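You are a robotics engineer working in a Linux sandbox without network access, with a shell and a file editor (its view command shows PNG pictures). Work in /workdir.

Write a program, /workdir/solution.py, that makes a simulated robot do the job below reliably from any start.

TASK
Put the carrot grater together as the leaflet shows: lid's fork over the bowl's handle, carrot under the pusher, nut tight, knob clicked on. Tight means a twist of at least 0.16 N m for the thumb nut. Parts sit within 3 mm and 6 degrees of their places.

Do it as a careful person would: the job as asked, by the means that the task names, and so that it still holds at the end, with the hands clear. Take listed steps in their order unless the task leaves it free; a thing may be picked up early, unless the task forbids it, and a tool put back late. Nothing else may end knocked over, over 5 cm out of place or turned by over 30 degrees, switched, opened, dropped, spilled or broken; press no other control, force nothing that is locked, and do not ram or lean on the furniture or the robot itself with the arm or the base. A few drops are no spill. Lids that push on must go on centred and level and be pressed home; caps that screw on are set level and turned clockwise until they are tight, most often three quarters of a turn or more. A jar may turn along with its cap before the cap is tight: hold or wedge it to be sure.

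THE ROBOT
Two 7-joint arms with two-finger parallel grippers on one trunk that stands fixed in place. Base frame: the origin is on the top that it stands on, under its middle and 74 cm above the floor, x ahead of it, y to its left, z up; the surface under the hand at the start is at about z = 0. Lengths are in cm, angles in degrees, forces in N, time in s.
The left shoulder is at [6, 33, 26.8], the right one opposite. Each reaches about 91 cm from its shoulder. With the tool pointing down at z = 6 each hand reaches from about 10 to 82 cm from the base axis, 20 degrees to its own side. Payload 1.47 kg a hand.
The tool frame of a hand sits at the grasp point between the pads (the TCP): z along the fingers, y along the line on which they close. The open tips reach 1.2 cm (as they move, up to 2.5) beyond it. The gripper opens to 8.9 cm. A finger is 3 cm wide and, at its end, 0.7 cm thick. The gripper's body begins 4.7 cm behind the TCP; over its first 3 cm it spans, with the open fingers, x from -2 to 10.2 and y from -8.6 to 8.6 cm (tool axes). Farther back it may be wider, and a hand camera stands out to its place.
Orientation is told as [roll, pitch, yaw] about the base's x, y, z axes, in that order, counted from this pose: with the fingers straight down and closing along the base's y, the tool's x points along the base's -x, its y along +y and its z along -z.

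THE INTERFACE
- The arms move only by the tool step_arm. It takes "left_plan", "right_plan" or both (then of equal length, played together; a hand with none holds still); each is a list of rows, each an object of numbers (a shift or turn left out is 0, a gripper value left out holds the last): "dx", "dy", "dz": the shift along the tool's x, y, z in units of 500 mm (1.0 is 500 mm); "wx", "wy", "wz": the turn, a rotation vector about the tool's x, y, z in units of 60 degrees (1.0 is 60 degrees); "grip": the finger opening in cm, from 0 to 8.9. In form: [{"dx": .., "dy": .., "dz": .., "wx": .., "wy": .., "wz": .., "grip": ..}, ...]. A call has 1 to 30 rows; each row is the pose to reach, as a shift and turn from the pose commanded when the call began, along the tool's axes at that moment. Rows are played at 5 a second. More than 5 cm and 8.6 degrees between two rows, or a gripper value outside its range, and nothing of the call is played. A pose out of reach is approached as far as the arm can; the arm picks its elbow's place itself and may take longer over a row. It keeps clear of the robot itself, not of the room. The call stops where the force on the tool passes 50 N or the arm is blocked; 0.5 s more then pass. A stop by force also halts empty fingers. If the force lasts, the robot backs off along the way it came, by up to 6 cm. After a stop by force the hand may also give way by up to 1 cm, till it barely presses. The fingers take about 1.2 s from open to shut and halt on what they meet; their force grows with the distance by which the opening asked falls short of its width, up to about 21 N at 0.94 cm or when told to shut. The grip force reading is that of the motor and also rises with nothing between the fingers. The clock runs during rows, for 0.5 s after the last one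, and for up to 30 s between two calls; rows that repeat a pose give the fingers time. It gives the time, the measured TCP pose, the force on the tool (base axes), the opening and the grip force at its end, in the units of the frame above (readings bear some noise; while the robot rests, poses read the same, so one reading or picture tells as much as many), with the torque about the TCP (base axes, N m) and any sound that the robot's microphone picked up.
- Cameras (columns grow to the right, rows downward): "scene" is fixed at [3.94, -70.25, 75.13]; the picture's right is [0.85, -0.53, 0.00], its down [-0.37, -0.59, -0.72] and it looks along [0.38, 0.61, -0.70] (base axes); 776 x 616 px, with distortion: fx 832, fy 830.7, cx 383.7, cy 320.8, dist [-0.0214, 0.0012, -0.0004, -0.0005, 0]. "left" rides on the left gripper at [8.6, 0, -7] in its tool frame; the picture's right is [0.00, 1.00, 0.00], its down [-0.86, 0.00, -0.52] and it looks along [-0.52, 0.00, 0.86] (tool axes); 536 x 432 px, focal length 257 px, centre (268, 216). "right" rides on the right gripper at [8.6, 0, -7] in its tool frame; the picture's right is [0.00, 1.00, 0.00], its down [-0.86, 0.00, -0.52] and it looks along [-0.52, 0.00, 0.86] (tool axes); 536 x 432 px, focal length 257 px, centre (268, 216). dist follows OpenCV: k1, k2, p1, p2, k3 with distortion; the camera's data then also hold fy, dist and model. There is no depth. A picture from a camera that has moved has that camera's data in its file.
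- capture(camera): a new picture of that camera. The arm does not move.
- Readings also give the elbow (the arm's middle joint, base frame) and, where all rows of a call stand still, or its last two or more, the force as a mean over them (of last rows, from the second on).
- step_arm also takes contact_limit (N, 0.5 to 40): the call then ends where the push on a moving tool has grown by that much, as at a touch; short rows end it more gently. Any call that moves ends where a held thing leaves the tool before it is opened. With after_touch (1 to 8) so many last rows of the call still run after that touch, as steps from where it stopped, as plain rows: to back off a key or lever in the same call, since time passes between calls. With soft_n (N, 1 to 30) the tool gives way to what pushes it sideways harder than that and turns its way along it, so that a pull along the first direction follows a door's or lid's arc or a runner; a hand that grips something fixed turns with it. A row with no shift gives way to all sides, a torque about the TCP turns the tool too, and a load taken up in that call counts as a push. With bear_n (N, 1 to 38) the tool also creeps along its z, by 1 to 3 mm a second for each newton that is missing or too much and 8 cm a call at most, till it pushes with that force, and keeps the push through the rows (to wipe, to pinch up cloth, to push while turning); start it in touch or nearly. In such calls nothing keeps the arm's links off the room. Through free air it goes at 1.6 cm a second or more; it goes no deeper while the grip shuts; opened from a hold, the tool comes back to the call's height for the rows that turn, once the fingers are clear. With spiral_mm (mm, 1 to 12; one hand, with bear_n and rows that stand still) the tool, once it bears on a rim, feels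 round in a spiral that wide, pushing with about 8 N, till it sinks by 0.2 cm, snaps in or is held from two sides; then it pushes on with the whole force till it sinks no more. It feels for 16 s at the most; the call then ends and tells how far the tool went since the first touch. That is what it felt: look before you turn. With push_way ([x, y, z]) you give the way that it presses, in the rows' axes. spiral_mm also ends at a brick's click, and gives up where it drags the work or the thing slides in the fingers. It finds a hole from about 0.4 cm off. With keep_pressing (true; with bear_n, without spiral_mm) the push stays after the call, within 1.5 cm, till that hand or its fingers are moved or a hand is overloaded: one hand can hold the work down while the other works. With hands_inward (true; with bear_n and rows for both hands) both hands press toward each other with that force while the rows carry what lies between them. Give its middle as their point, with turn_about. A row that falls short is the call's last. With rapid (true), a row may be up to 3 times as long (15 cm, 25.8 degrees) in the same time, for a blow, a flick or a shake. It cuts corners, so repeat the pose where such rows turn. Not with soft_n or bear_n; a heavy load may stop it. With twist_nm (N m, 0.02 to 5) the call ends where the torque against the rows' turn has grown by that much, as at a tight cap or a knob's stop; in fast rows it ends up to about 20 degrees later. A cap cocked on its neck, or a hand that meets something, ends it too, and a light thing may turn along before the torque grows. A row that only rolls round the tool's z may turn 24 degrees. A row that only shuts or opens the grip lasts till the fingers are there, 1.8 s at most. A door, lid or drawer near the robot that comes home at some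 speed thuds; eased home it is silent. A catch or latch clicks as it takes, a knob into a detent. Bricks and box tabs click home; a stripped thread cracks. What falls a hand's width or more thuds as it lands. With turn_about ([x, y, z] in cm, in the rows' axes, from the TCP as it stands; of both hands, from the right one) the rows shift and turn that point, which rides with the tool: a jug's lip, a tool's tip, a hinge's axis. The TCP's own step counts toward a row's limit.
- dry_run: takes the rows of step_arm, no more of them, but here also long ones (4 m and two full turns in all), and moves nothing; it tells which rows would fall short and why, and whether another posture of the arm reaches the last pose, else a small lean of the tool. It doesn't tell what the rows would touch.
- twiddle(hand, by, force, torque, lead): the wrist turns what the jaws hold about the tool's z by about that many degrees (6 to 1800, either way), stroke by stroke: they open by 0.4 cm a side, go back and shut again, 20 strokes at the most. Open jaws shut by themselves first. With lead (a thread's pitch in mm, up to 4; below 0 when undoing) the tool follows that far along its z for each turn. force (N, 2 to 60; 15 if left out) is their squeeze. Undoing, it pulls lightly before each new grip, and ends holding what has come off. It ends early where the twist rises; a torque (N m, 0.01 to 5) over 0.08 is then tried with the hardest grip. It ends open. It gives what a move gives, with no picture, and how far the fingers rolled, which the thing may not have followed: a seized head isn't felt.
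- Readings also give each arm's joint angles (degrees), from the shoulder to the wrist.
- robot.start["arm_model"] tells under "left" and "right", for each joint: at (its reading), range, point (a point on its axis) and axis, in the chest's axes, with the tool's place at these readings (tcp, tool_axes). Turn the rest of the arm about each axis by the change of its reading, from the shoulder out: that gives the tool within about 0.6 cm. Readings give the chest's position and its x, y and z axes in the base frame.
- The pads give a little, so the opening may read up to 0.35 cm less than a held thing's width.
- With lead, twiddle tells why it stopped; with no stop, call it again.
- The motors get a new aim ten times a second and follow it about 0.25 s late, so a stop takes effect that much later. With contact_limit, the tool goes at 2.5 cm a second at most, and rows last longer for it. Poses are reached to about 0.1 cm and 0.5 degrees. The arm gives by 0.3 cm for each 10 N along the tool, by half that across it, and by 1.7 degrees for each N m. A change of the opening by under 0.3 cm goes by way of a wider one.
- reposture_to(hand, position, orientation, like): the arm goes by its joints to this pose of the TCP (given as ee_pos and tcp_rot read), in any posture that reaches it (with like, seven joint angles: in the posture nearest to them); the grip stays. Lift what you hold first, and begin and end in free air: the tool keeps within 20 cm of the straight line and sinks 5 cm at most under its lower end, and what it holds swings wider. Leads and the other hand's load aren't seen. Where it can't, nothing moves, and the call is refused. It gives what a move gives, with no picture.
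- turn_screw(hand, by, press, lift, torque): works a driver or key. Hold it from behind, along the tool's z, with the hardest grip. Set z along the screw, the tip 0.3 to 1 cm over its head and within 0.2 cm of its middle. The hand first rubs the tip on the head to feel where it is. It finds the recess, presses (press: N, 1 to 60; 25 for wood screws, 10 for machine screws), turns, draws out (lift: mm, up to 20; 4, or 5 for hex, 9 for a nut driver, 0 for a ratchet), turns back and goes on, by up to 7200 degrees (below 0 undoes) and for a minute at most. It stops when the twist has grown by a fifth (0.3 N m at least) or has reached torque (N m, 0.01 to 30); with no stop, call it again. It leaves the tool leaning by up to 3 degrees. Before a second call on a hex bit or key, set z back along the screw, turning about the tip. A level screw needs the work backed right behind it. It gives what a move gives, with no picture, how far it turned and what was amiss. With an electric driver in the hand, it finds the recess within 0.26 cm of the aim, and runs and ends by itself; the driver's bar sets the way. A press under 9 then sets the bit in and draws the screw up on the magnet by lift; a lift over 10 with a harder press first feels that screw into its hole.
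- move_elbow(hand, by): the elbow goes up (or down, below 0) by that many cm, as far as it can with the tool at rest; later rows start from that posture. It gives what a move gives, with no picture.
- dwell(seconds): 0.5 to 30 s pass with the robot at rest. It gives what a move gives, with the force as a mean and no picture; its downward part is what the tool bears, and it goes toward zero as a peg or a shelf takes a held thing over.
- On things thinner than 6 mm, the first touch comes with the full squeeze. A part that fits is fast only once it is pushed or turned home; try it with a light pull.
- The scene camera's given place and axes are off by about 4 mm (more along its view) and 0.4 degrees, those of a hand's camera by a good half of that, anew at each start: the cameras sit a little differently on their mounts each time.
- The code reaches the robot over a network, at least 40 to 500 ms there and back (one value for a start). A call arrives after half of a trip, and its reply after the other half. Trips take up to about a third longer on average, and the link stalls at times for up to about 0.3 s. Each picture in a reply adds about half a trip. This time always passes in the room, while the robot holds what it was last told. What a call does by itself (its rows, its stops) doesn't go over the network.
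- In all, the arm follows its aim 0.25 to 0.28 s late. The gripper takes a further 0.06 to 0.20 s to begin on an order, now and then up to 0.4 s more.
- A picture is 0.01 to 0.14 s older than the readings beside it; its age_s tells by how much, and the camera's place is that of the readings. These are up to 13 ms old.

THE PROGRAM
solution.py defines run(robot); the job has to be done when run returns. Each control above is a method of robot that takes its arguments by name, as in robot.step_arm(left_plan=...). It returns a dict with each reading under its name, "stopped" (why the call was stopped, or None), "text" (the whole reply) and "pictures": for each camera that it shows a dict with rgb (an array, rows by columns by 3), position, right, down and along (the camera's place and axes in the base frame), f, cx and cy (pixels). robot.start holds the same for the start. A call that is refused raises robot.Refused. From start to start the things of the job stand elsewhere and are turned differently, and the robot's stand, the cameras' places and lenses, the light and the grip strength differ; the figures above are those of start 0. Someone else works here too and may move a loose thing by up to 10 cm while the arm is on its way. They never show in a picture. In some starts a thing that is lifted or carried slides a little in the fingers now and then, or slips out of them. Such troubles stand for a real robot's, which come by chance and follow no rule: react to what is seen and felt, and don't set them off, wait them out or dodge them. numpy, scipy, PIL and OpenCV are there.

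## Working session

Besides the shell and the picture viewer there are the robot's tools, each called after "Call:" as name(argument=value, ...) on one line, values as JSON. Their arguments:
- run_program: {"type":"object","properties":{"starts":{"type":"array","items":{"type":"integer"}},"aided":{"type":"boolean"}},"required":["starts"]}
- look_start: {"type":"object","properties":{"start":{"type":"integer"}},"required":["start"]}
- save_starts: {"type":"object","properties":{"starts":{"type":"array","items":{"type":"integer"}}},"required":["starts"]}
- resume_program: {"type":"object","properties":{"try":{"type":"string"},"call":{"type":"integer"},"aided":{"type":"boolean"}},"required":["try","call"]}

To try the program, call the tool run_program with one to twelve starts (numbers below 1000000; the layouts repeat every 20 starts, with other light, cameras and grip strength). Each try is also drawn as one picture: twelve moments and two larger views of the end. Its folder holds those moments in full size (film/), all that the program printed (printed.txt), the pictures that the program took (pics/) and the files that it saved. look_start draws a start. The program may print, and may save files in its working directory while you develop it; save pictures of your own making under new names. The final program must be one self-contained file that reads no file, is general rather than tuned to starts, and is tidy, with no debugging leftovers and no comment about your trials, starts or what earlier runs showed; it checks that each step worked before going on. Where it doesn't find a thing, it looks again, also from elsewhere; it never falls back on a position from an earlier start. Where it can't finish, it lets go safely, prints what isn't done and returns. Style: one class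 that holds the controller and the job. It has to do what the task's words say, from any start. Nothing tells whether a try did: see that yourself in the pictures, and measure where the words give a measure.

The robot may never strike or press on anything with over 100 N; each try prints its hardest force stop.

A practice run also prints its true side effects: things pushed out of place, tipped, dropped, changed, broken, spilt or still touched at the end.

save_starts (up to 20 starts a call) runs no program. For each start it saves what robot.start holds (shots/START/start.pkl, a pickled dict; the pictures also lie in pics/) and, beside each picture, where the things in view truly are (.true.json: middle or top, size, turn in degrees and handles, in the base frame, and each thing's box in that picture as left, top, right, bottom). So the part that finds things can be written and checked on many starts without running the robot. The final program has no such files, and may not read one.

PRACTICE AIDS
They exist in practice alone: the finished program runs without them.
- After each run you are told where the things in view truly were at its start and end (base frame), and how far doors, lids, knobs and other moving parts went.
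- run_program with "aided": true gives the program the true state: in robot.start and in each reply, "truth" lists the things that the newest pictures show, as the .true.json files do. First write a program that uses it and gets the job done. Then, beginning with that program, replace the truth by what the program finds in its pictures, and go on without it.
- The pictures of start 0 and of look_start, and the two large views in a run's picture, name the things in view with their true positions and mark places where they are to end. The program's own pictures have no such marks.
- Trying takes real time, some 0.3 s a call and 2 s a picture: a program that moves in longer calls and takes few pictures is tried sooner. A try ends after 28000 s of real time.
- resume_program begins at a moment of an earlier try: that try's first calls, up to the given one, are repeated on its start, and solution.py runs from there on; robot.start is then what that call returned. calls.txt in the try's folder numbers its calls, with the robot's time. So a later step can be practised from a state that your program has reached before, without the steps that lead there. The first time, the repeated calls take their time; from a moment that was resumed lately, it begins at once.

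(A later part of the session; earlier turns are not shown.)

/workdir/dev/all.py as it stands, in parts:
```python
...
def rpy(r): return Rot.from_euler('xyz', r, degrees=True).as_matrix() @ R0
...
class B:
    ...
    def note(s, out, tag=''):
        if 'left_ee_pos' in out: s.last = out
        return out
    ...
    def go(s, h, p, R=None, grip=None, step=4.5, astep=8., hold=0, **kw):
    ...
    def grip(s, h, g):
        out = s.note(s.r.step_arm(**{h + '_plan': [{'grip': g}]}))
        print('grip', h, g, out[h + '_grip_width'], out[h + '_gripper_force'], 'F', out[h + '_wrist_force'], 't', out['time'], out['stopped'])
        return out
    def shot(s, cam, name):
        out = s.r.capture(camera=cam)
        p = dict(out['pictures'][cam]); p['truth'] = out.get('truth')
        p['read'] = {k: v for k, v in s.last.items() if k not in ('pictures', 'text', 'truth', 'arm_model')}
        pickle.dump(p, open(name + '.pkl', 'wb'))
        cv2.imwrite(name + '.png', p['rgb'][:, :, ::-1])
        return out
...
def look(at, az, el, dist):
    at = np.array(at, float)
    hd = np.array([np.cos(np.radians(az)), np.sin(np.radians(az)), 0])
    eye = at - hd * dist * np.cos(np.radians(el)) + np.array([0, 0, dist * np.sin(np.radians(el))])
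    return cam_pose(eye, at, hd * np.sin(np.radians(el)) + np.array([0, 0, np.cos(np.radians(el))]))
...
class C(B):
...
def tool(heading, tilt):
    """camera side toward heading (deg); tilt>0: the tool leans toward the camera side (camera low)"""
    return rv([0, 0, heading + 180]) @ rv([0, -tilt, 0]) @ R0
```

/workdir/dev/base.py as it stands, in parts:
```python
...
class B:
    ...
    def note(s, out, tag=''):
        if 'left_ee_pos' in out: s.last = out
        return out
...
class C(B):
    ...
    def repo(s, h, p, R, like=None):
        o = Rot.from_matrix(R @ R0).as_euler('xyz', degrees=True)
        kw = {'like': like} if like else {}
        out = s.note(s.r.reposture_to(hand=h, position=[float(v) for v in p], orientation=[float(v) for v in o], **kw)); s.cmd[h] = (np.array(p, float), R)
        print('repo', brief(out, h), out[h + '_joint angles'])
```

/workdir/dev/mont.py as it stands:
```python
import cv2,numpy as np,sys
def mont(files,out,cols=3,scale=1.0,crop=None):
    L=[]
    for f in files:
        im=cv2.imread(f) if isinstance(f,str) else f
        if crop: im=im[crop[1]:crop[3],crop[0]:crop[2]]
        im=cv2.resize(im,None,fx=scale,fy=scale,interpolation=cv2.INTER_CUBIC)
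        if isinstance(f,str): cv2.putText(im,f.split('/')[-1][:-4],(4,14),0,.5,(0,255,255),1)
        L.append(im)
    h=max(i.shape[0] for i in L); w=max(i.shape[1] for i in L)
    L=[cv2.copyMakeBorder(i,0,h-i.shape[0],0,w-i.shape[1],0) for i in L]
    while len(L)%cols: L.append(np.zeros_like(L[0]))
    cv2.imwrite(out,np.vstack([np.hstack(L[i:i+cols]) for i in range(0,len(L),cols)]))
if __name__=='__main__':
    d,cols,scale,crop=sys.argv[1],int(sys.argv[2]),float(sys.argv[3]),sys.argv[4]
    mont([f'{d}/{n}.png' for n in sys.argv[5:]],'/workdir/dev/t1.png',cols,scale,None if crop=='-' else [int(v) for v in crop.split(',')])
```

View /workdir/dev/t1.png

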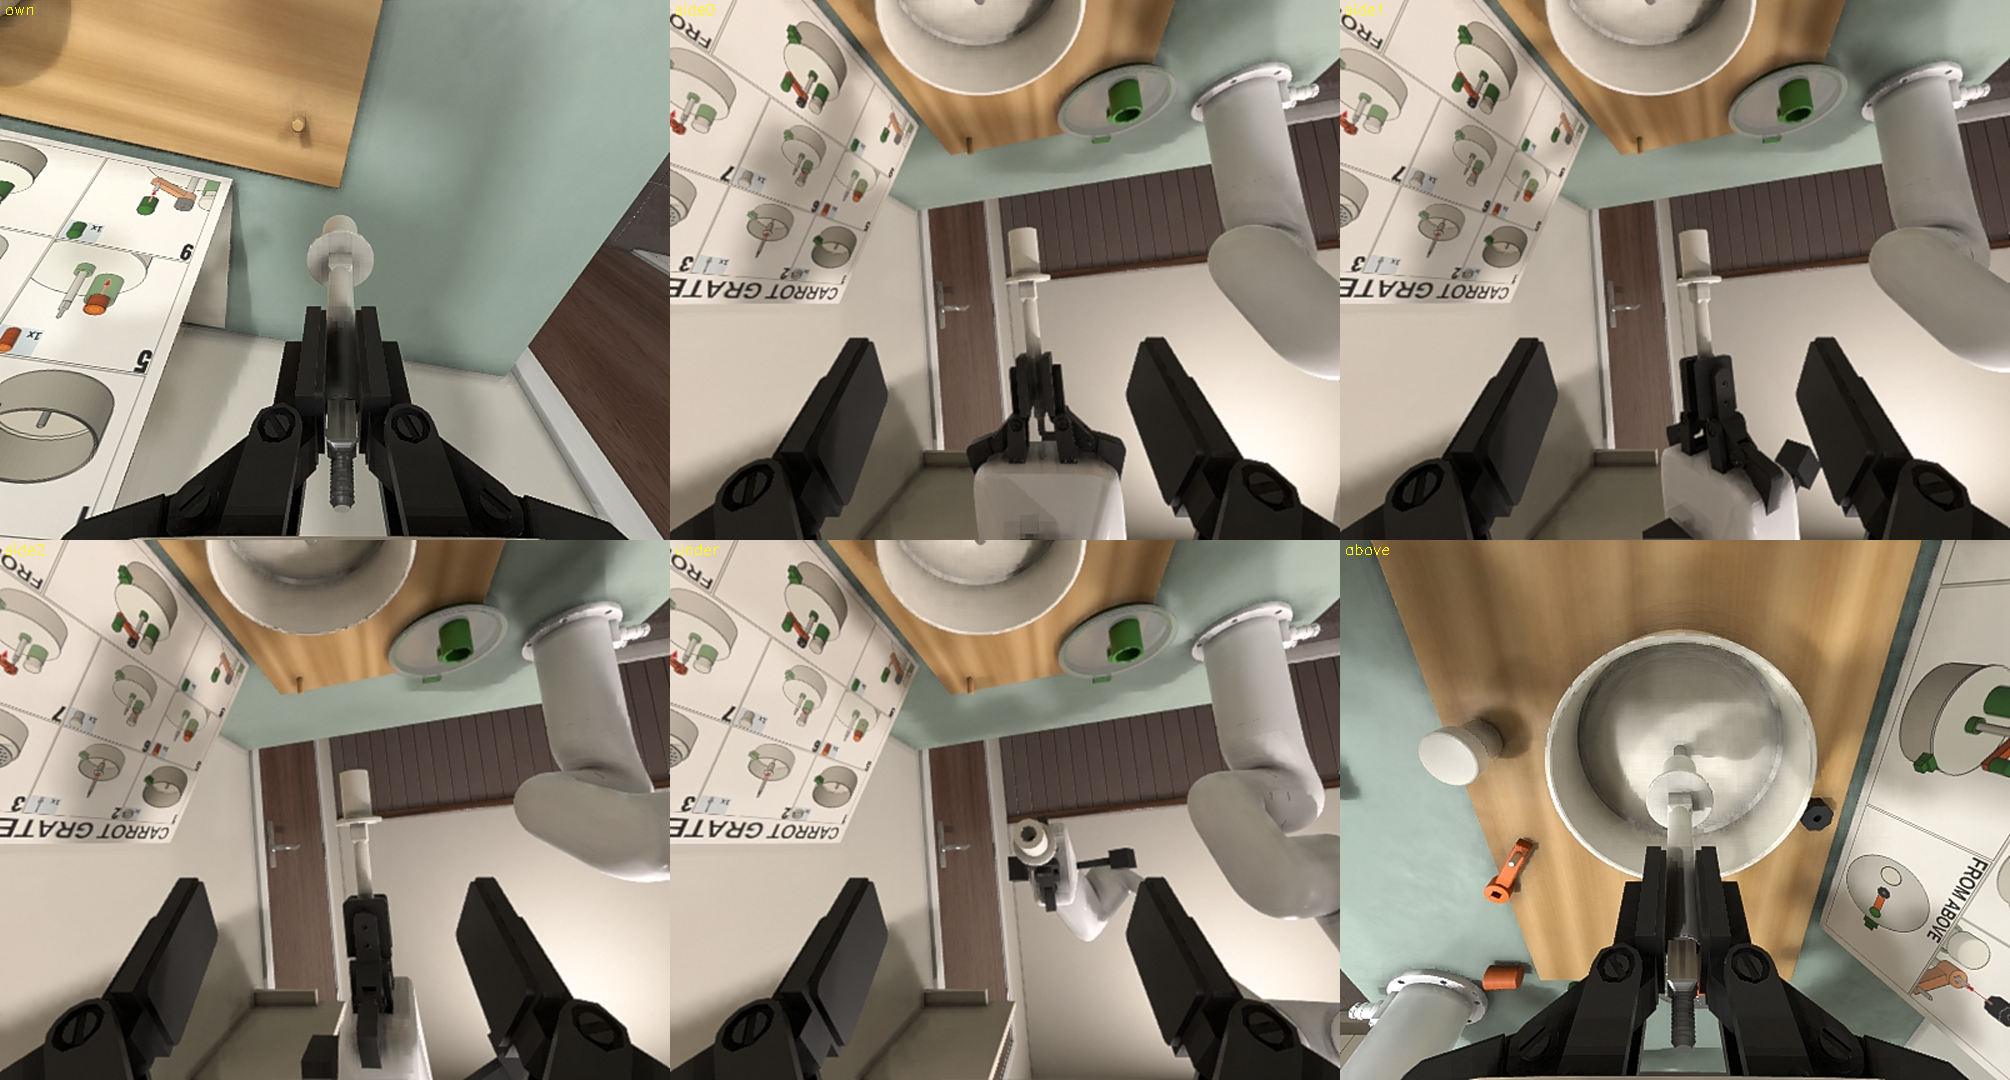

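View /workdir/dev/over1.png

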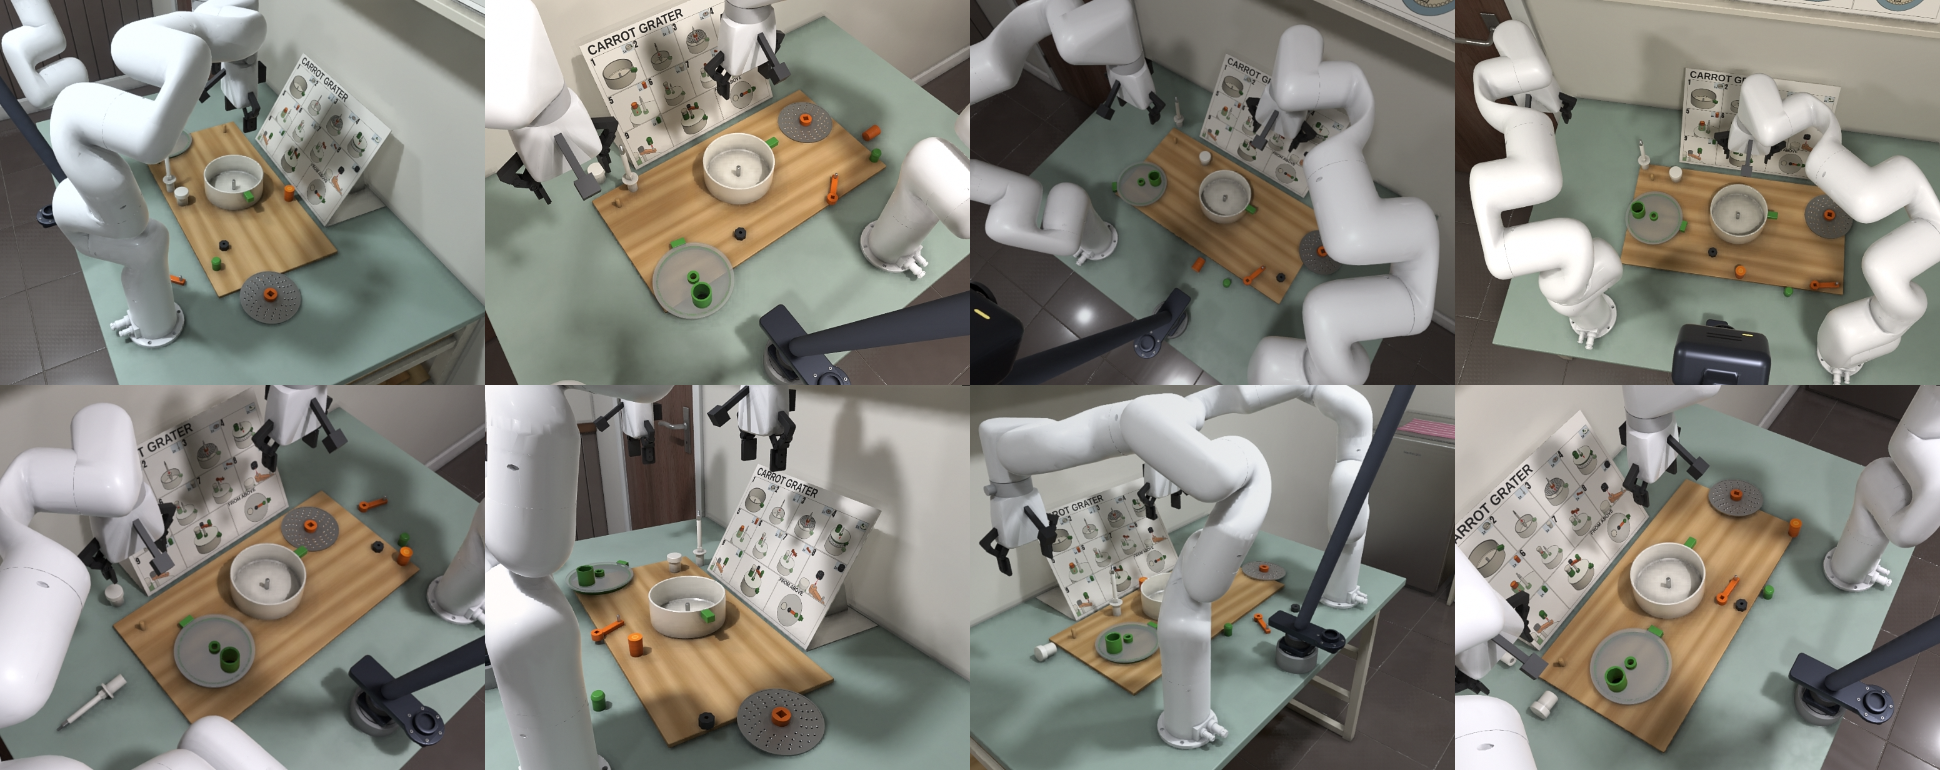

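```bash
cd /workdir; cat dev/all.py > solution.py; cat >> solution.py <<'E'
def run(robot):
    b = C(robot); b.verbose = True
    b.go('right', [35, -30, 35], rpy([0, 0, 0]))
    p, Rr = look([33, 12, 38], 90, 0, 34)
    b.go('right', p, Rr, hold=3)
    for yaw, n in ((0, 'x'), (90, 'y')):
        b.go('left', [33, 12, 32], rpy([0, 0, yaw]), hold=3)
        for g in (8.9, 5, 2.4):
            b.grip('left', g); b.note(robot.dwell(seconds=.5)); b.shot('right', f'{n}{g}')
            if yaw == 0: b.shot('left', f'own{g}')
    b.grip('left', 0); b.note(robot.dwell(seconds=.5)); b.shot('right', 'y0')
E
```

```text
(no output)
```

Call:
run_program(starts=[0], aided=true)

```text
start 0: the program ran to its end; ended at 27 s after 28 calls; force stops 0; side effects: none; picture: runs/024_start0/film.png
truly, at the start (base frame, cm): drive spindle middle [52.2, 33.5, 8.7], turned 103.0 degrees; grating disc middle [41.7, -26.9, 1.8], turned -39.0 degrees; grater lid middle [25.4, 27.6, 3.7], turned 84.0 degrees; carrot piece middle [17.2, -26.6, 1.3], turned 88.0 degrees; food pusher middle [24.1, 3.8, 3.2], turned -155.0 degrees; crank arm middle [22.9, -9.0, 2.3], turned 55.0 degrees; thumb nut middle [50.5, -2.7, 1.7], turned 158.0 degrees; crank knob middle [25.2, -30.8, 1.5], turned 59.0 degrees; grater bowl middle [39.2, 1.6, 4.3], turned -90.0 degrees; grater board middle [37.2, 3.0, 1.9], turned -90.0 degrees; leaflet middle [64.2, 3.0, 13.3], turned -90.0 degrees
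truly, at the end (base frame, cm): drive spindle middle [52.2, 33.5, 8.7], turned 103.0 degrees; grating disc middle [41.7, -26.9, 1.8], turned -39.0 degrees; grater lid middle [25.4, 27.6, 3.7], turned 84.0 degrees; food pusher middle [24.1, 3.8, 3.2], turned -155.0 degrees; crank arm middle [22.9, -9.0, 2.3], turned 55.0 degrees; thumb nut middle [50.5, -2.7, 1.7], turned 158.0 degrees; crank knob middle [25.2, -30.8, 1.5], turned 59.0 degrees; grater bowl middle [39.2, 1.6, 4.3], turned -90.0 degrees; grater board middle [37.2, 3.0, 1.9], turned -90.0 degrees; leaflet middle [64.2, 3.0, 13.3], turned -90.0 degrees
go right [ 35. -30.  35.] err [-0.25  0.04  0.16] [0. 0. 0.] F [-0.4, 0.7, -0.4] T [0.0, 0.02, 0.01] g 8.9 None t 2.6 
go right [ 33.   -11.56  41.74] err [ 0.24 -0.75 -0.41] [-2.2  2.4 -3.8] F [-0.4, -1.5, -0.2] T [-0.02, 0.0, 0.08] g 8.9 None t 5.9 
go left [33. 12. 32.] err [0.   0.27 0.07] [0. 0. 0.] F [-0.1, 0.2, 0.5] T [0.0, -0.04, 0.04] g 8.9 None t 8.7 
grip left 8.9 8.9 0.1 F [0.1, -0.7, -0.3] t 9.5 None
grip left 5 4.99 0.0 F [0.2, 0.3, 1.0] t 12.2 None
grip left 2.4 2.41 0.1 F [0.6, -0.4, -1.4] t 14.7 None
go left [33. 12. 32.] err [0.05 0.22 0.13] [  0.    0.  -82.2] F [0.2, 0.6, 0.9] T [0.0, -0.04, 0.0] g 2.41 None t 17.0 
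grip left 8.9 8.91 0.2 F [-0.5, -0.2, 0.3] t 18.8 None
grip left 5 4.95 0.2 F [1.4, -0.5, 0.0] t 21.4 None
grip left 2.4 2.4 0.1 F [-0.1, -0.8, 0.9] t 23.8 None
grip left 0 0.01 16.7 F [-0.7, 0.2, -0.4] t 26.2 None
```

```bash
cd /workdir; cat > dev/ortho.py <<'E'
import pickle,cv2,numpy as np,sys
sys.path.insert(0,'/workdir/dev')
from base import *
from mont import mont
def ortho(f,o,u,v,ur,vr,s=24,grid=1):
    p=pickle.load(open(f,'rb'))
    U,V=np.meshgrid(np.arange(ur[0],ur[1],1/s),np.arange(vr[0],vr[1],1/s))
    P=o+U[...,None]*u+V[...,None]*v-p['position']
    z=P@p['along']; x=P@p['right']/z*p['f']+p['cx']-.5; y=P@p['down']/z*p['f']+p['cy']-.5
    im=cv2.remap(p['rgb'][:,:,::-1].copy(),x.astype('f4'),y.astype('f4'),cv2.INTER_CUBIC)
    ov=im.copy()
    for a in np.arange(ur[0],ur[1],grid):
        c=int(round((a-ur[0])*s)); cv2.line(ov,(c,0),(c,im.shape[0]),(0,0,255) if a==0 else (255,255,0),1); cv2.putText(im,'%g'%a,(c+2,12),0,.4,(0,255,255),1)
    for a in np.arange(vr[0],vr[1],grid):
        c=int(round((a-vr[0])*s)); cv2.line(ov,(0,c),(im.shape[1],c),(0,0,255) if a==0 else (255,255,0),1); cv2.putText(im,'%g'%a,(2,c+12),0,.4,(0,255,255),1)
    return cv2.addWeighted(im,.75,ov,.25,0)
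if __name__=='__main__':
    L=[]
    for n,ax in (('x5',0),('y8.9',1),('y5',1),('y2.4',1)):
        f=f'runs/024_start0/{n}.pkl'; r=pickle.load(open(f,'rb'))['read']; R=rpy(r['left_tcp_rot'])
        L.append(ortho(f,np.array(r['left_ee_pos']),R[:,ax],R[:,2],(-10,12),(-22,4),22,2))
    mont(L,'dev/t1.png',4)
E
python3 dev/ortho.py
```

```text
(no output)
```

View /workdir/dev/t1.png

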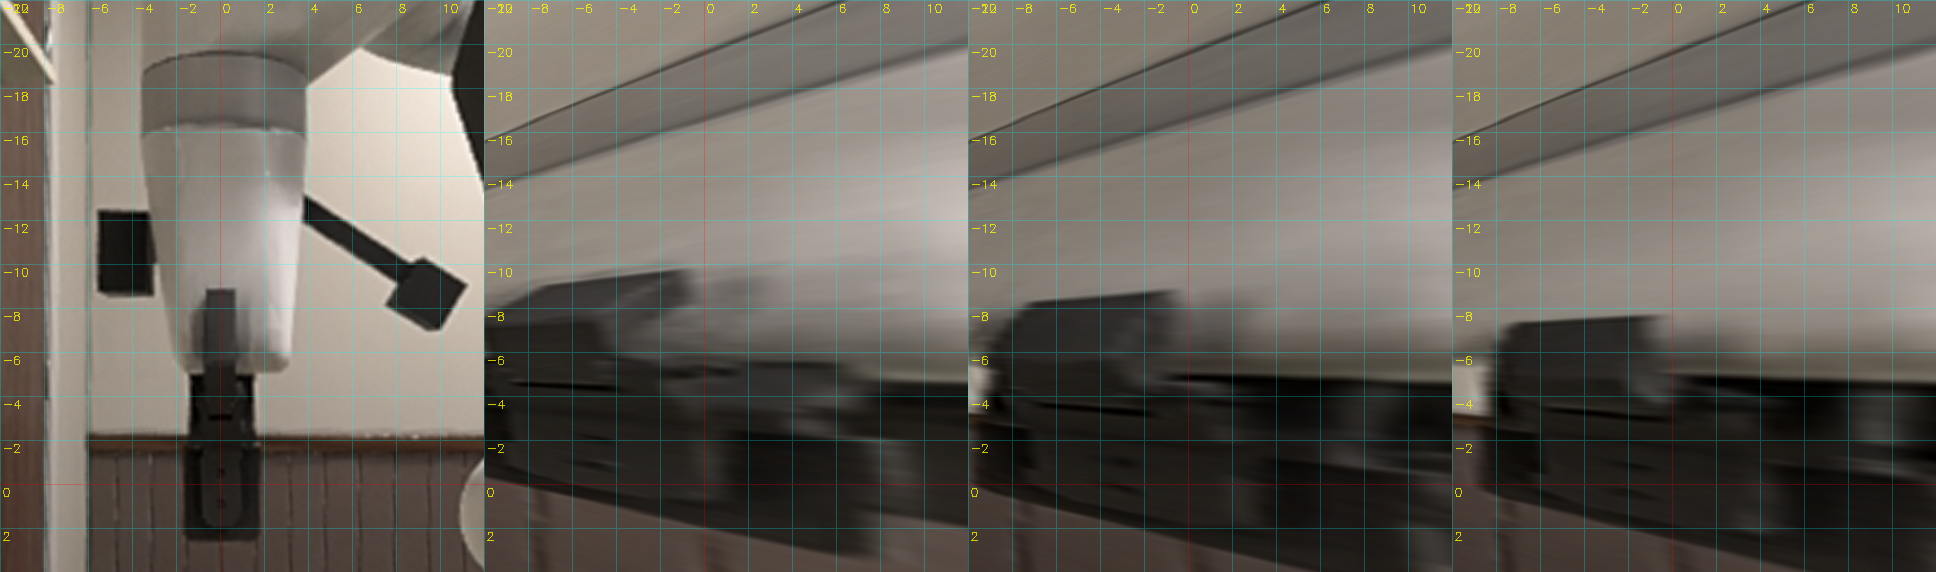

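```bash
cd /workdir; sed -i "s/((0, 'x'), (90, 'y'))/((0, 'x'), (-90, 'y'))/" solution.py; sed -i 's/024_start0/025_start0/' dev/ortho.py
```

```text
(no output)
```

Call:
run_program(starts=[0], aided=true)

```text
start 0: the program ran to its end; ended at 30 s after 28 calls; force stops 0; side effects: none; picture: runs/025_start0/film.png
truly, at the start (base frame, cm): drive spindle middle [52.2, 33.5, 8.7], turned 103.0 degrees; grating disc middle [41.7, -26.9, 1.8], turned -39.0 degrees; grater lid middle [25.4, 27.6, 3.7], turned 84.0 degrees; carrot piece middle [17.2, -26.6, 1.3], turned 88.0 degrees; food pusher middle [24.1, 3.8, 3.2], turned -155.0 degrees; crank arm middle [22.9, -9.0, 2.3], turned 55.0 degrees; thumb nut middle [50.5, -2.7, 1.7], turned 158.0 degrees; crank knob middle [25.2, -30.8, 1.5], turned 59.0 degrees; grater bowl middle [39.2, 1.6, 4.3], turned -90.0 degrees; grater board middle [37.2, 3.0, 1.9], turned -90.0 degrees; leaflet middle [64.2, 3.0, 13.3], turned -90.0 degrees
truly, at the end (base frame, cm): drive spindle middle [52.2, 33.5, 8.7], turned 103.0 degrees; grating disc middle [41.7, -26.9, 1.8], turned -39.0 degrees; grater lid middle [25.4, 27.6, 3.7], turned 84.0 degrees; food pusher middle [24.1, 3.8, 3.2], turned -155.0 degrees; crank arm middle [22.9, -9.0, 2.3], turned 55.0 degrees; thumb nut middle [50.5, -2.7, 1.7], turned 158.0 degrees; crank knob middle [25.2, -30.8, 1.5], turned 59.0 degrees; grater bowl middle [39.2, 1.6, 4.3], turned -90.0 degrees; grater board middle [37.2, 3.0, 1.9], turned -90.0 degrees; leaflet middle [64.2, 3.0, 13.3], turned -90.0 degrees
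go right [ 35. -30.  35.] err [-0.25  0.04  0.16] [0. 0. 0.] F [-0.4, 0.7, -0.4] T [0.0, 0.02, 0.01] g 8.9 None t 2.6 
go right [ 33.   -11.56  41.74] err [ 0.24 -0.75 -0.41] [-2.2  2.4 -3.8] F [-0.4, -1.5, -0.2] T [-0.02, 0.0, 0.08] g 8.9 None t 5.9 
go left [33. 12. 32.] err [0.06 0.3  0.08] [0. 0. 0.] F [-0.1, 0.2, 0.5] T [0.0, -0.04, 0.04] g 8.9 None t 8.7 
grip left 8.9 8.9 0.1 F [0.1, -0.7, -0.3] t 9.5 None
grip left 5 4.99 0.0 F [0.2, 0.3, 1.0] t 12.2 None
grip left 2.4 2.41 0.1 F [0.6, -0.4, -1.4] t 14.7 None
go left [33. 12. 32.] err [-0.04  0.02 -0.04] [ 0.   0.1 -0.1] F [0.2, 0.6, 0.9] T [-0.01, 0.02, 0.02] g 2.41 None t 19.6 
grip left 8.9 8.9 0.1 F [-0.2, -0.4, 0.6] t 21.4 None
grip left 5 4.99 0.1 F [-0.6, -0.4, 0.9] t 24.2 None
grip left 2.4 2.36 0.1 F [0.1, 0.0, -0.4] t 26.6 None
grip left 0 0.02 17.2 F [0.1, 0.7, -0.2] t 29.1 None
```

```bash
cd /workdir; python3 dev/ortho.py
```

```text
(no output)
```

View /workdir/dev/t1.png

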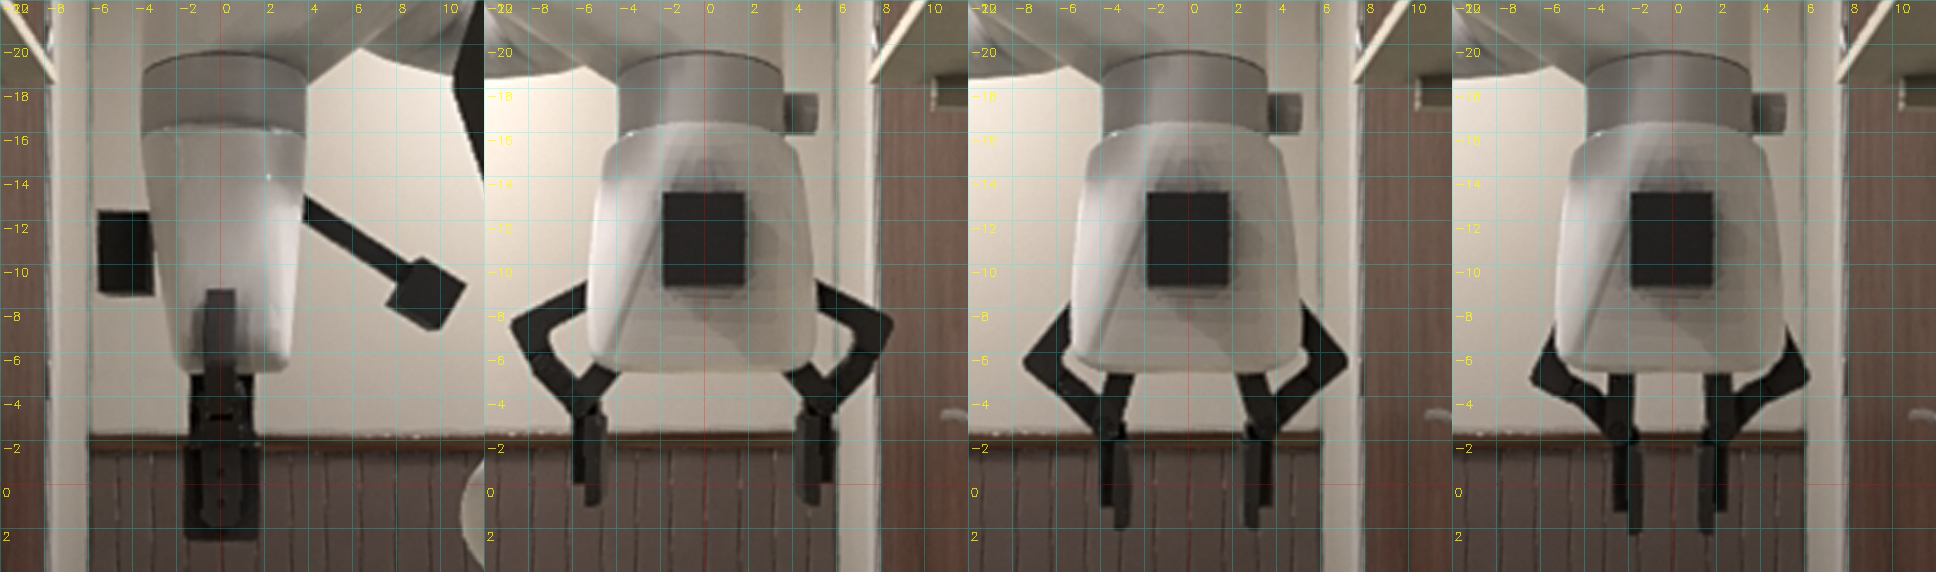

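```bash
cd /workdir; python3 - <<'E'
import pickle,glob,numpy as np,sys
sys.path.insert(0,'dev')
from base import *
np.set_printoptions(precision=3,suppress=True,linewidth=200)
def show(f,p,r):
    if p['rgb'].shape[1]!=536: return
    h=min(('left','right'),key=lambda h:abs(np.linalg.norm(p['position']-r[h+'_ee_pos'])-11.1))
    R=rpy(r[h+'_tcp_rot'])
    print(f,h,R.T@(p['position']-r[h+'_ee_pos']),R.T@p['along'],p['age_s'])
for f in sorted(glob.glob('runs/00[458]*/*.pkl')+glob.glob('runs/025*/*.pkl')):
    p=pickle.load(open(f,'rb')); show(f,p,p['read'])
for s in range(6):
    d=pickle.load(open(f'shots/{s}/start.pkl','rb'))
    for c in ('left','right'): show(s,d['pictures'][c],d)
E
```

```text
runs/004_start0/arm40.pkl right [ 8.683  0.022 -6.987] [-0.517 -0.002  0.856] 0.039
runs/004_start0/arm90.pkl right [ 8.604  0.025 -6.948] [-0.517 -0.001  0.856] 0.043
runs/004_start0/bowl50.pkl right [ 8.574  0.1   -6.976] [-0.516 -0.001  0.856] 0.049
runs/004_start0/bowl90.pkl right [ 8.595  0.    -6.953] [-0.518  0.     0.855] 0.023
runs/004_start0/disc40.pkl right [ 8.63   0.021 -7.022] [-0.516 -0.002  0.856] 0.047
runs/004_start0/disc90.pkl right [ 8.617  0.023 -6.94 ] [-0.517 -0.001  0.856] 0.021
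runs/004_start0/knob40.pkl right [ 8.638 -0.015 -6.958] [-0.517 -0.     0.856] 0.035
runs/004_start0/lid40.pkl left [ 8.531 -0.03  -7.09 ] [-0.517 -0.001  0.856] 0.036
runs/004_start0/lid90.pkl left [ 8.582 -0.054 -7.121] [-0.517  0.     0.856] 0.047
runs/004_start0/push40.pkl left [ 8.465  0.032 -7.101] [-0.517 -0.001  0.856] 0.023
runs/004_start0/spin40.pkl left [ 8.496 -0.033 -7.104] [-0.517 -0.002  0.856] 0.022
runs/004_start0/spin60.pkl left [ 8.518 -0.035 -7.098] [-0.518 -0.002  0.856] 0.043
runs/005_start0/above.pkl left [ 8.538  0.034 -7.096] [-0.517 -0.002  0.856] 0.049
runs/005_start0/after.pkl left [ 8.493  0.068 -7.105] [-0.517 -0.001  0.856] 0.039
runs/005_start0/in.pkl left [ 8.528  0.044 -7.096] [-0.517 -0.001  0.856] 0.031
runs/005_start0/own.pkl left [ 8.536 -0.027 -7.045] [-0.518 -0.001  0.856] 0.04
runs/005_start0/side0.pkl right [ 8.633  0.103 -6.989] [-0.517 -0.     0.856] 0.03
runs/005_start0/side1.pkl right [ 8.613  0.07  -6.982] [-0.517 -0.     0.856] 0.019
runs/005_start0/side2.pkl right [ 8.599  0.073 -6.98 ] [-0.517 -0.     0.856] 0.018
runs/005_start0/under.pkl right [ 8.605  0.071 -6.988] [-0.517 -0.     0.856] 0.038
runs/008_start0/d1.pkl right [ 8.665 -0.004 -6.941] [-0.518  0.     0.855] 0.025
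runs/008_start0/d2.pkl right [ 8.658  0.047 -6.97 ] [-0.517 -0.002  0.856] 0.044
runs/008_start0/d3.pkl right [ 8.667  0.027 -6.96 ] [-0.517 -0.002  0.856] 0.02
runs/008_start0/l0.pkl left [ 8.522  0.062 -7.1  ] [-0.518 -0.     0.856] 0.022
runs/008_start0/l1.pkl left [ 8.539  0.03  -7.11 ] [-0.518 -0.001  0.856] 0.034
runs/008_start0/l2.pkl left [ 8.539  0.03  -7.12 ] [-0.517 -0.     0.856] 0.039
runs/008_start0/l3.pkl left [ 8.563  0.06  -7.065] [-0.518 -0.001  0.856] 0.043
runs/008_start0/l4.pkl left [ 8.578 -0.118 -7.155] [-0.516 -0.001  0.857] 0.039
runs/008_start0/l5.pkl right [ 8.549  0.092 -7.002] [-0.517 -0.002  0.856] 0.03
runs/025_start0/own2.4.pkl left [ 8.52 -0.01 -7.12] [-0.517 -0.001  0.856] 0.044
runs/025_start0/own5.pkl left [ 8.52 -0.01 -7.11] [-0.517 -0.001  0.856] 0.052
runs/025_start0/own8.9.pkl left [ 8.52 -0.01 -7.12] [-0.517 -0.001  0.856] 0.05
runs/025_start0/x2.4.pkl right [ 8.594  0.076 -6.985] [-0.517 -0.002  0.856] 0.031
runs/025_start0/x5.pkl right [ 8.594  0.076 -6.985] [-0.517 -0.002  0.856] 0.029
runs/025_start0/x8.9.pkl right [ 8.594  0.076 -6.985] [-0.517 -0.002  0.856] 0.017
runs/025_start0/y0.pkl right [ 8.594  0.076 -6.985] [-0.517 -0.002  0.856] 0.048
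runs/025_start0/y2.4.pkl right [ 8.594  0.076 -6.985] [-0.517 -0.002  0.856] 0.022
runs/025_start0/y5.pkl right [ 8.594  0.076 -6.985] [-0.517 -0.002  0.856] 0.049
runs/025_start0/y8.9.pkl right [ 8.594  0.076 -6.985] [-0.517 -0.002  0.856] 0.044
0 left [ 8.5  -0.01 -7.1 ] [-0.517 -0.     0.856] 0.053
0 right [ 8.66  0.03 -6.98] [-0.518 -0.     0.856] 0.026
1 left [ 8.49 -0.02 -7.14] [-0.519  0.001  0.855] 0.025
1 right [ 8.71 -0.05 -6.91] [-0.519  0.001  0.855] 0.025
2 left [ 8.53  0.01 -7.1 ] [-0.518 -0.001  0.856] 0.032
2 right [ 8.65 -0.04 -6.97] [-0.517 -0.001  0.856] 0.033
3 left [ 8.52  0.05 -7.12] [-0.519  0.001  0.855] 0.092
3 right [ 8.64 -0.1  -6.95] [-0.519  0.001  0.855] 0.077
4 left [ 8.56 -0.06 -7.1 ] [-0.515  0.     0.857] 0.04
4 right [ 8.68   0.042 -6.99 ] [-0.515 -0.001  0.858] 0.039
5 left [ 8.62  0.04 -7.11] [-0.517  0.001  0.856] 0.045
5 right [ 8.46  0.07 -6.97] [-0.517  0.001  0.856] 0.03
```

```bash
cd /workdir; cat dev/all.py > solution.py; cat >> solution.py <<'E'
def run(robot):
    b = C(robot); b.verbose = True
    bowl = np.array([39.2, 3, 5.])
    def view(h, at, az, el, dist, name, roll=0):
        p, R = look(at, az, el, dist)
        q, Q = b.cmd[h]
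        a0 = np.degrees(np.arctan2(Q[1, 0], Q[0, 0])); a1 = az + 180
        base = np.array([6, 33 if h == 'left' else -33])
        az0 = np.degrees(np.arctan2(*(q[:2] - base)[::-1])); az1 = np.degrees(np.arctan2(*(p[:2] - base)[::-1]))
        r0 = (a0 - az0 + 180) % 360 - 180; r1 = (a1 - az1 + 180) % 360 - 180
        if abs(r1 - r0) > 120: b.go(h, np.r_[(p[:2] + q[:2]) / 2, max(p[2], q[2], 26)], tool((az0 + az1 + r0 + r1) / 2, 0))
        if np.linalg.norm(p - q) > 12: b.go(h, np.r_[p[:2], max(p[2], b.cmd[h][0][2], 22)], R)
        b.go(h, p, R, hold=3); b.note(robot.dwell(seconds=.6)); b.shot(h, name)
        print(name, b.last[h + '_joint angles'])
    def rise(h): b.go(h, np.r_[b.cmd[h][0][:2], 24])
    h = 'right'
    for i, (az, el, d) in enumerate([(0, 80, 24), (-45, 55, 22), (-90, 60, 30), (-90, 35, 24), (-135, 80, 20), (180, 60, 24), (135, 45, 24), (135, 88, 32), (90, 60, 22), (90, 35, 24)]):
        view(h, bowl, az, el, d, f'rb{i}')
    rise(h)
    for i, (az, el, d) in enumerate([(150, 60, 14), (120, 33, 14), (210, 33, 14)]): view(h, [22.9, -9, 2], az, el, d + 1, f'ra{i}'); rise(h)
    for i, (az, el, d) in enumerate([(150, 60, 15), (120, 33, 15), (200, 33, 15)]): view(h, [25.2, -30.8, 1.5], az, el, d, f'rk{i}'); rise(h)
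    for i, (az, el, d) in enumerate([(170, 85, 16), (120, 33, 17), (200, 45, 16)]): view(h, [41.7, -26.9, 2], az, el, d, f'rd{i}'); rise(h)
    for i, (az, el, d) in enumerate([(90, 70, 16), (-90, 75, 16)]): view(h, [50.5, -2.7, 2], az, el, d + 3, f'rn{i}'); rise(h)
    b.go(h, [35, -40, 30])
    h = 'left'
    for i, (az, el, d) in enumerate([(0, 80, 24), (45, 55, 22), (90, 60, 30), (90, 35, 24), (135, 80, 20), (180, 60, 24), (-135, 45, 24), (-135, 88, 32), (-90, 60, 22), (-90, 35, 26)]):
        view(h, bowl, az, el, d, f'lb{i}')
    rise(h)
    for i, (az, el, d) in enumerate([(-120, 60, 16), (-90, 28, 15), (90, 28, 15)]): view(h, [24.1, 3.8, 3.2], az, el, d, f'lp{i}'); rise(h)
    for i, (az, el, d) in enumerate([(180, 85, 19), (150, 40, 19), (90, 35, 18), (-110, 35, 19)]): view(h, [25.4, 27, 3], az, el, d, f'll{i}'); rise(h)
E
```

```text
(no output)
```

Call:
run_program(starts=[0], aided=true)

```text
start 0: the program ran to its end; ended at 221 s after 165 calls; force stops 0; side effects: none; picture: runs/026_start0/film.png
truly, at the start (base frame, cm): drive spindle middle [52.2, 33.5, 8.7], turned 103.0 degrees; grating disc middle [41.7, -26.9, 1.8], turned -39.0 degrees; grater lid middle [25.4, 27.6, 3.7], turned 84.0 degrees; carrot piece middle [17.2, -26.6, 1.3], turned 88.0 degrees; food pusher middle [24.1, 3.8, 3.2], turned -155.0 degrees; crank arm middle [22.9, -9.0, 2.3], turned 55.0 degrees; thumb nut middle [50.5, -2.7, 1.7], turned 158.0 degrees; crank knob middle [25.2, -30.8, 1.5], turned 59.0 degrees; grater bowl middle [39.2, 1.6, 4.3], turned -90.0 degrees; grater board middle [37.2, 3.0, 1.9], turned -90.0 degrees; leaflet middle [64.2, 3.0, 13.3], turned -90.0 degrees
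truly, at the end (base frame, cm): drive spindle middle [52.2, 33.5, 8.7], turned 103.0 degrees; grating disc middle [41.7, -26.9, 1.8], turned -39.0 degrees; grater lid middle [25.4, 27.6, 3.7], turned 84.0 degrees; carrot piece middle [17.2, -26.6, 1.3], turned 88.0 degrees; food pusher middle [24.1, 3.8, 3.2], turned -155.0 degrees; crank arm middle [22.9, -9.0, 2.3], turned 55.0 degrees; thumb nut middle [50.5, -2.7, 1.7], turned 158.0 degrees; crank knob middle [25.2, -30.8, 1.5], turned 59.0 degrees; grater bowl middle [39.2, 1.6, 4.3], turned -90.0 degrees; grater board middle [37.2, 3.0, 1.9], turned -90.0 degrees
8] [-0.2  0.   0. ] F [0.1, -1.0, 0.9] T [0.0, 0.01, -0.02] g 8.9 None t 180.4 
go left [24.1  3.8 26. ] err [-0.07 -0.05 -0.02] [-0.  -0.2 -0.2] F [0.5, 0.1, 1.1] T [0.02, 0.01, -0.01] g 8.9 None t 183.4 
go left [24.1   1.53 26.  ] err [ 0.02 -0.12  0.01] [-0.   0.1 -0. ] F [0.5, -0.5, 0.1] T [0.0, 0.02, 0.0] g 8.9 None t 186.4 
go left [24.1   1.53  8.64] err [ 0.   -0.14  0.21] [-0.   0.  -0.1] F [0.1, 0.2, -0.3] T [0.0, -0.01, 0.01] g 8.9 None t 188.4 
lp2 [28.3, 18.9, 40.9, 122.5, -22.7, 74.9, -6.9]
go left [24.1   1.53 24.  ] err [-0.04 -0.05 -0.18] [-0.2  0.  -0.1] F [0.8, 0.4, 0.0] T [0.03, 0.01, 0.04] g 8.9 None t 191.1 
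go left [22.43 27.   24.  ] err [ 0.1   0.19 -0.19] [-0.2  0.1 -0.1] F [0.4, -0.9, -0.9] T [0.05, 0.04, 0.02] g 8.9 None t 194.2 
go left [22.43 27.   11.85] err [0.14 0.15 8.43] [ 0.1  0.1 -0.2] F [-0.8, 0.5, -0.5] T [-0.01, 0.0, 0.0] g 8.9 None t 195.2 
ll0 [8.6, -115.7, 23.9, 181.1, 20.2, 88.9, 7.3]
go left [22.57 27.15 24.  ] err [0.13 0.07 0.1 ] [-0.2  0.2  0. ] F [1.1, -0.1, -0.1] T [0.03, -0.05, 0.02] g 8.9 None t 197.4 
go left [29.   24.92 24.  ] err [ 0.04 -0.1   0.5 ] [-0.1  0.2 -0.1] F [-0.5, 0.9, 0.7] T [-0.02, 0.0, 0.0] g 8.9 None t 199.3 
go left [29.   24.92 11.36] err [-0.02  0.13  0.6 ] [-0.1  0.2 -0. ] F [-0.2, 0.3, 0.2] T [0.01, 0.01, 0.0] g 8.9 None t 201.1 
ll1 [-3.1, -21.5, 24.6, 153.9, 5.8, 64.6, -14.9]
go left [29.   24.92 24.  ] err [ 0.13 -0.29  0.54] [-0.2 -0.2  0. ] F [-0.5, -0.3, -0.1] T [0.0, -0.02, 0.04] g 8.9 None t 203.6 
go left [25.4  22.95 24.  ] err [-0.19 -0.18  0.35] [0.1 0.1 0. ] F [0.1, -0.4, -0.3] T [0.01, -0.01, 0.04] g 8.9 None t 206.0 
go left [25.4  22.95 10.4 ] err [-0.28 -0.04  0.49] [0.1 0.1 0.1] F [0.4, 0.4, 0.1] T [0.03, -0.03, 0.03] g 8.9 None t 208.0 
ll2 [16.2, -30.9, 29.5, 163.7, -3.8, 59.7, -47.4]
go left [25.4  22.95 24.  ] err [0.02 0.1  0.51] [-0.1  0.1  0.1] F [0.0, -0.4, -1.2] T [0.0, 0.03, 0.01] g 8.9 None t 210.7 
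go left [26.23 27.26 26.  ] err [-0.01 -0.09  0.35] [ 0.   0.2 -0.1] F [0.6, 0.0, 0.1] T [0.02, 0.03, -0.01] g 8.9 None t 213.4 
go left [27.07 31.58 26.  ] err [-0.11 -0.05  0.39] [-0.   0.1  0.4] F [0.3, 0.4, -0.5] T [0.01, 0.06, -0.02] g 8.9 None t 216.2 
go left [27.07 31.58 10.97] err [-0.02 -0.36  0.4 ] [0.1 0.1 0.1] F [-0.2, 1.0, 0.2] T [0.0, 0.01, 0.03] g 8.9 None t 218.2 
ll3 [-32.9, -34.8, 19.5, 165.9, 32.2, 67.1, 34.0]
go left [27.07 31.58 24.  ] err [-0.09 -0.13  0.73] [ 0.2 -0.2  0.2] F [-0.3, 0.7, 0.7] T [0.05, 0.0, -0.01] g 8.9 None t 220.7
```

```bash
cd /workdir; grep -v '^go' runs/026_start0/printed.txt; grep '^go' runs/026_start0/printed.txt | grep -v "None" | cut -c1-250; python3 dev/mont.py runs/026_start0 7 0.52 - rb{0..9} ra{0..2} rk{0..2} rd{0..2} rn{0..1} lb{0..9} lp{0..2} ll{0..3}
```

```text
rb0 [35.6, 20.0, 5.4, 97.0, 12.1, 79.5, -143.0]
rb1 [49.0, 8.5, 4.4, 117.0, -5.7, 55.1, -78.5]
rb2 [49.9, 11.9, 2.3, 100.8, 0.3, 66.3, -38.0]
rb3 [60.2, 38.1, -2.1, 73.7, -11.0, 88.6, -29.3]
rb4 [53.8, -4.7, -6.4, 144.4, -4.5, 19.1, 6.3]
rb5 [50.8, 9.7, -6.3, 112.4, 0.3, 56.9, 44.5]
rb6 [44.1, 9.7, -10.9, 114.7, 17.8, 60.2, 68.5]
rb7 [64.0, 9.1, -0.8, 101.8, -27.7, 80.4, 115.7]
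rb8 [52.7, 4.7, -7.7, 121.2, -0.2, 55.1, 134.9]
rb9 [53.3, -10.0, -20.7, 144.0, 28.9, 35.4, 100.1]
ra0 [60.5, -18.8, -3.5, 163.9, -4.3, 34.9, 90.7]
ra1 [65.9, -22.5, -30.4, 168.7, 29.1, 30.8, 72.1]
ra2 [76.1, 4.4, -28.5, 138.7, 10.9, 62.8, 9.9]
rk0 [41.5, -67.8, -52.4, 181.0, -53.7, 66.8, 72.7]
rk1 [47.3, -57.3, -76.2, 165.2, -39.0, 64.7, 77.7]
rk2 [90.2, -58.1, -80.6, 152.7, -50.0, 86.2, 36.5]
rd0 [76.3, -48.9, -72.5, 166.3, -95.3, 49.6, 90.7]
rd1 [93.2, -53.1, -95.3, 132.9, -34.6, 62.1, 84.1]
rd2 [110.4, -60.4, -88.4, 129.5, -57.2, 84.1, 35.0]
rn0 [173.9, -39.8, -123.8, 98.0, -42.2, 72.4, 153.9]
rn1 [137.6, -72.2, -91.1, 115.8, -68.9, 65.9, -19.4]
lb0 [-96.6, -99.0, 54.5, 97.3, 89.6, 147.0, 166.1]
lb1 [-92.0, -101.5, 53.8, 103.7, 90.7, 144.0, 175.4]
lb2 [-92.0, -101.5, 53.8, 103.7, 90.7, 144.0, 175.4]
lb3 [-92.0, -101.5, 53.8, 103.7, 90.7, 144.0, 175.4]
lb4 [-92.0, -101.5, 53.8, 103.7, 90.7, 144.0, 175.4]
lb5 [-92.0, -101.5, 53.8, 103.7, 90.7, 144.0, 175.4]
lb6 [-90.3, -94.9, 63.0, 114.2, 89.2, 129.6, 23.3]
lb7 [-42.4, -58.1, 75.6, 114.8, 28.4, 76.1, 67.9]
lb8 [-55.1, -52.2, 79.9, 125.8, 52.2, 75.7, 90.6]
lb9 [-51.4, -39.8, 63.3, 143.8, 64.3, 71.6, 65.3]
lp0 [-24.1, -67.1, 78.5, 146.4, 66.5, 76.6, 70.0]
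lp1 [5.4, -29.9, 49.2, 167.8, 86.8, 38.6, 70.2]
lp2 [28.3, 18.9, 40.9, 122.5, -22.7, 74.9, -6.9]
ll0 [8.6, -115.7, 23.9, 181.1, 20.2, 88.9, 7.3]
ll1 [-3.1, -21.5, 24.6, 153.9, 5.8, 64.6, -14.9]
ll2 [16.2, -30.9, 29.5, 163.7, -3.8, 59.7, -47.4]
ll3 [-32.9, -34.8, 19.5, 165.9, 32.2, 67.1, 34.0]
```

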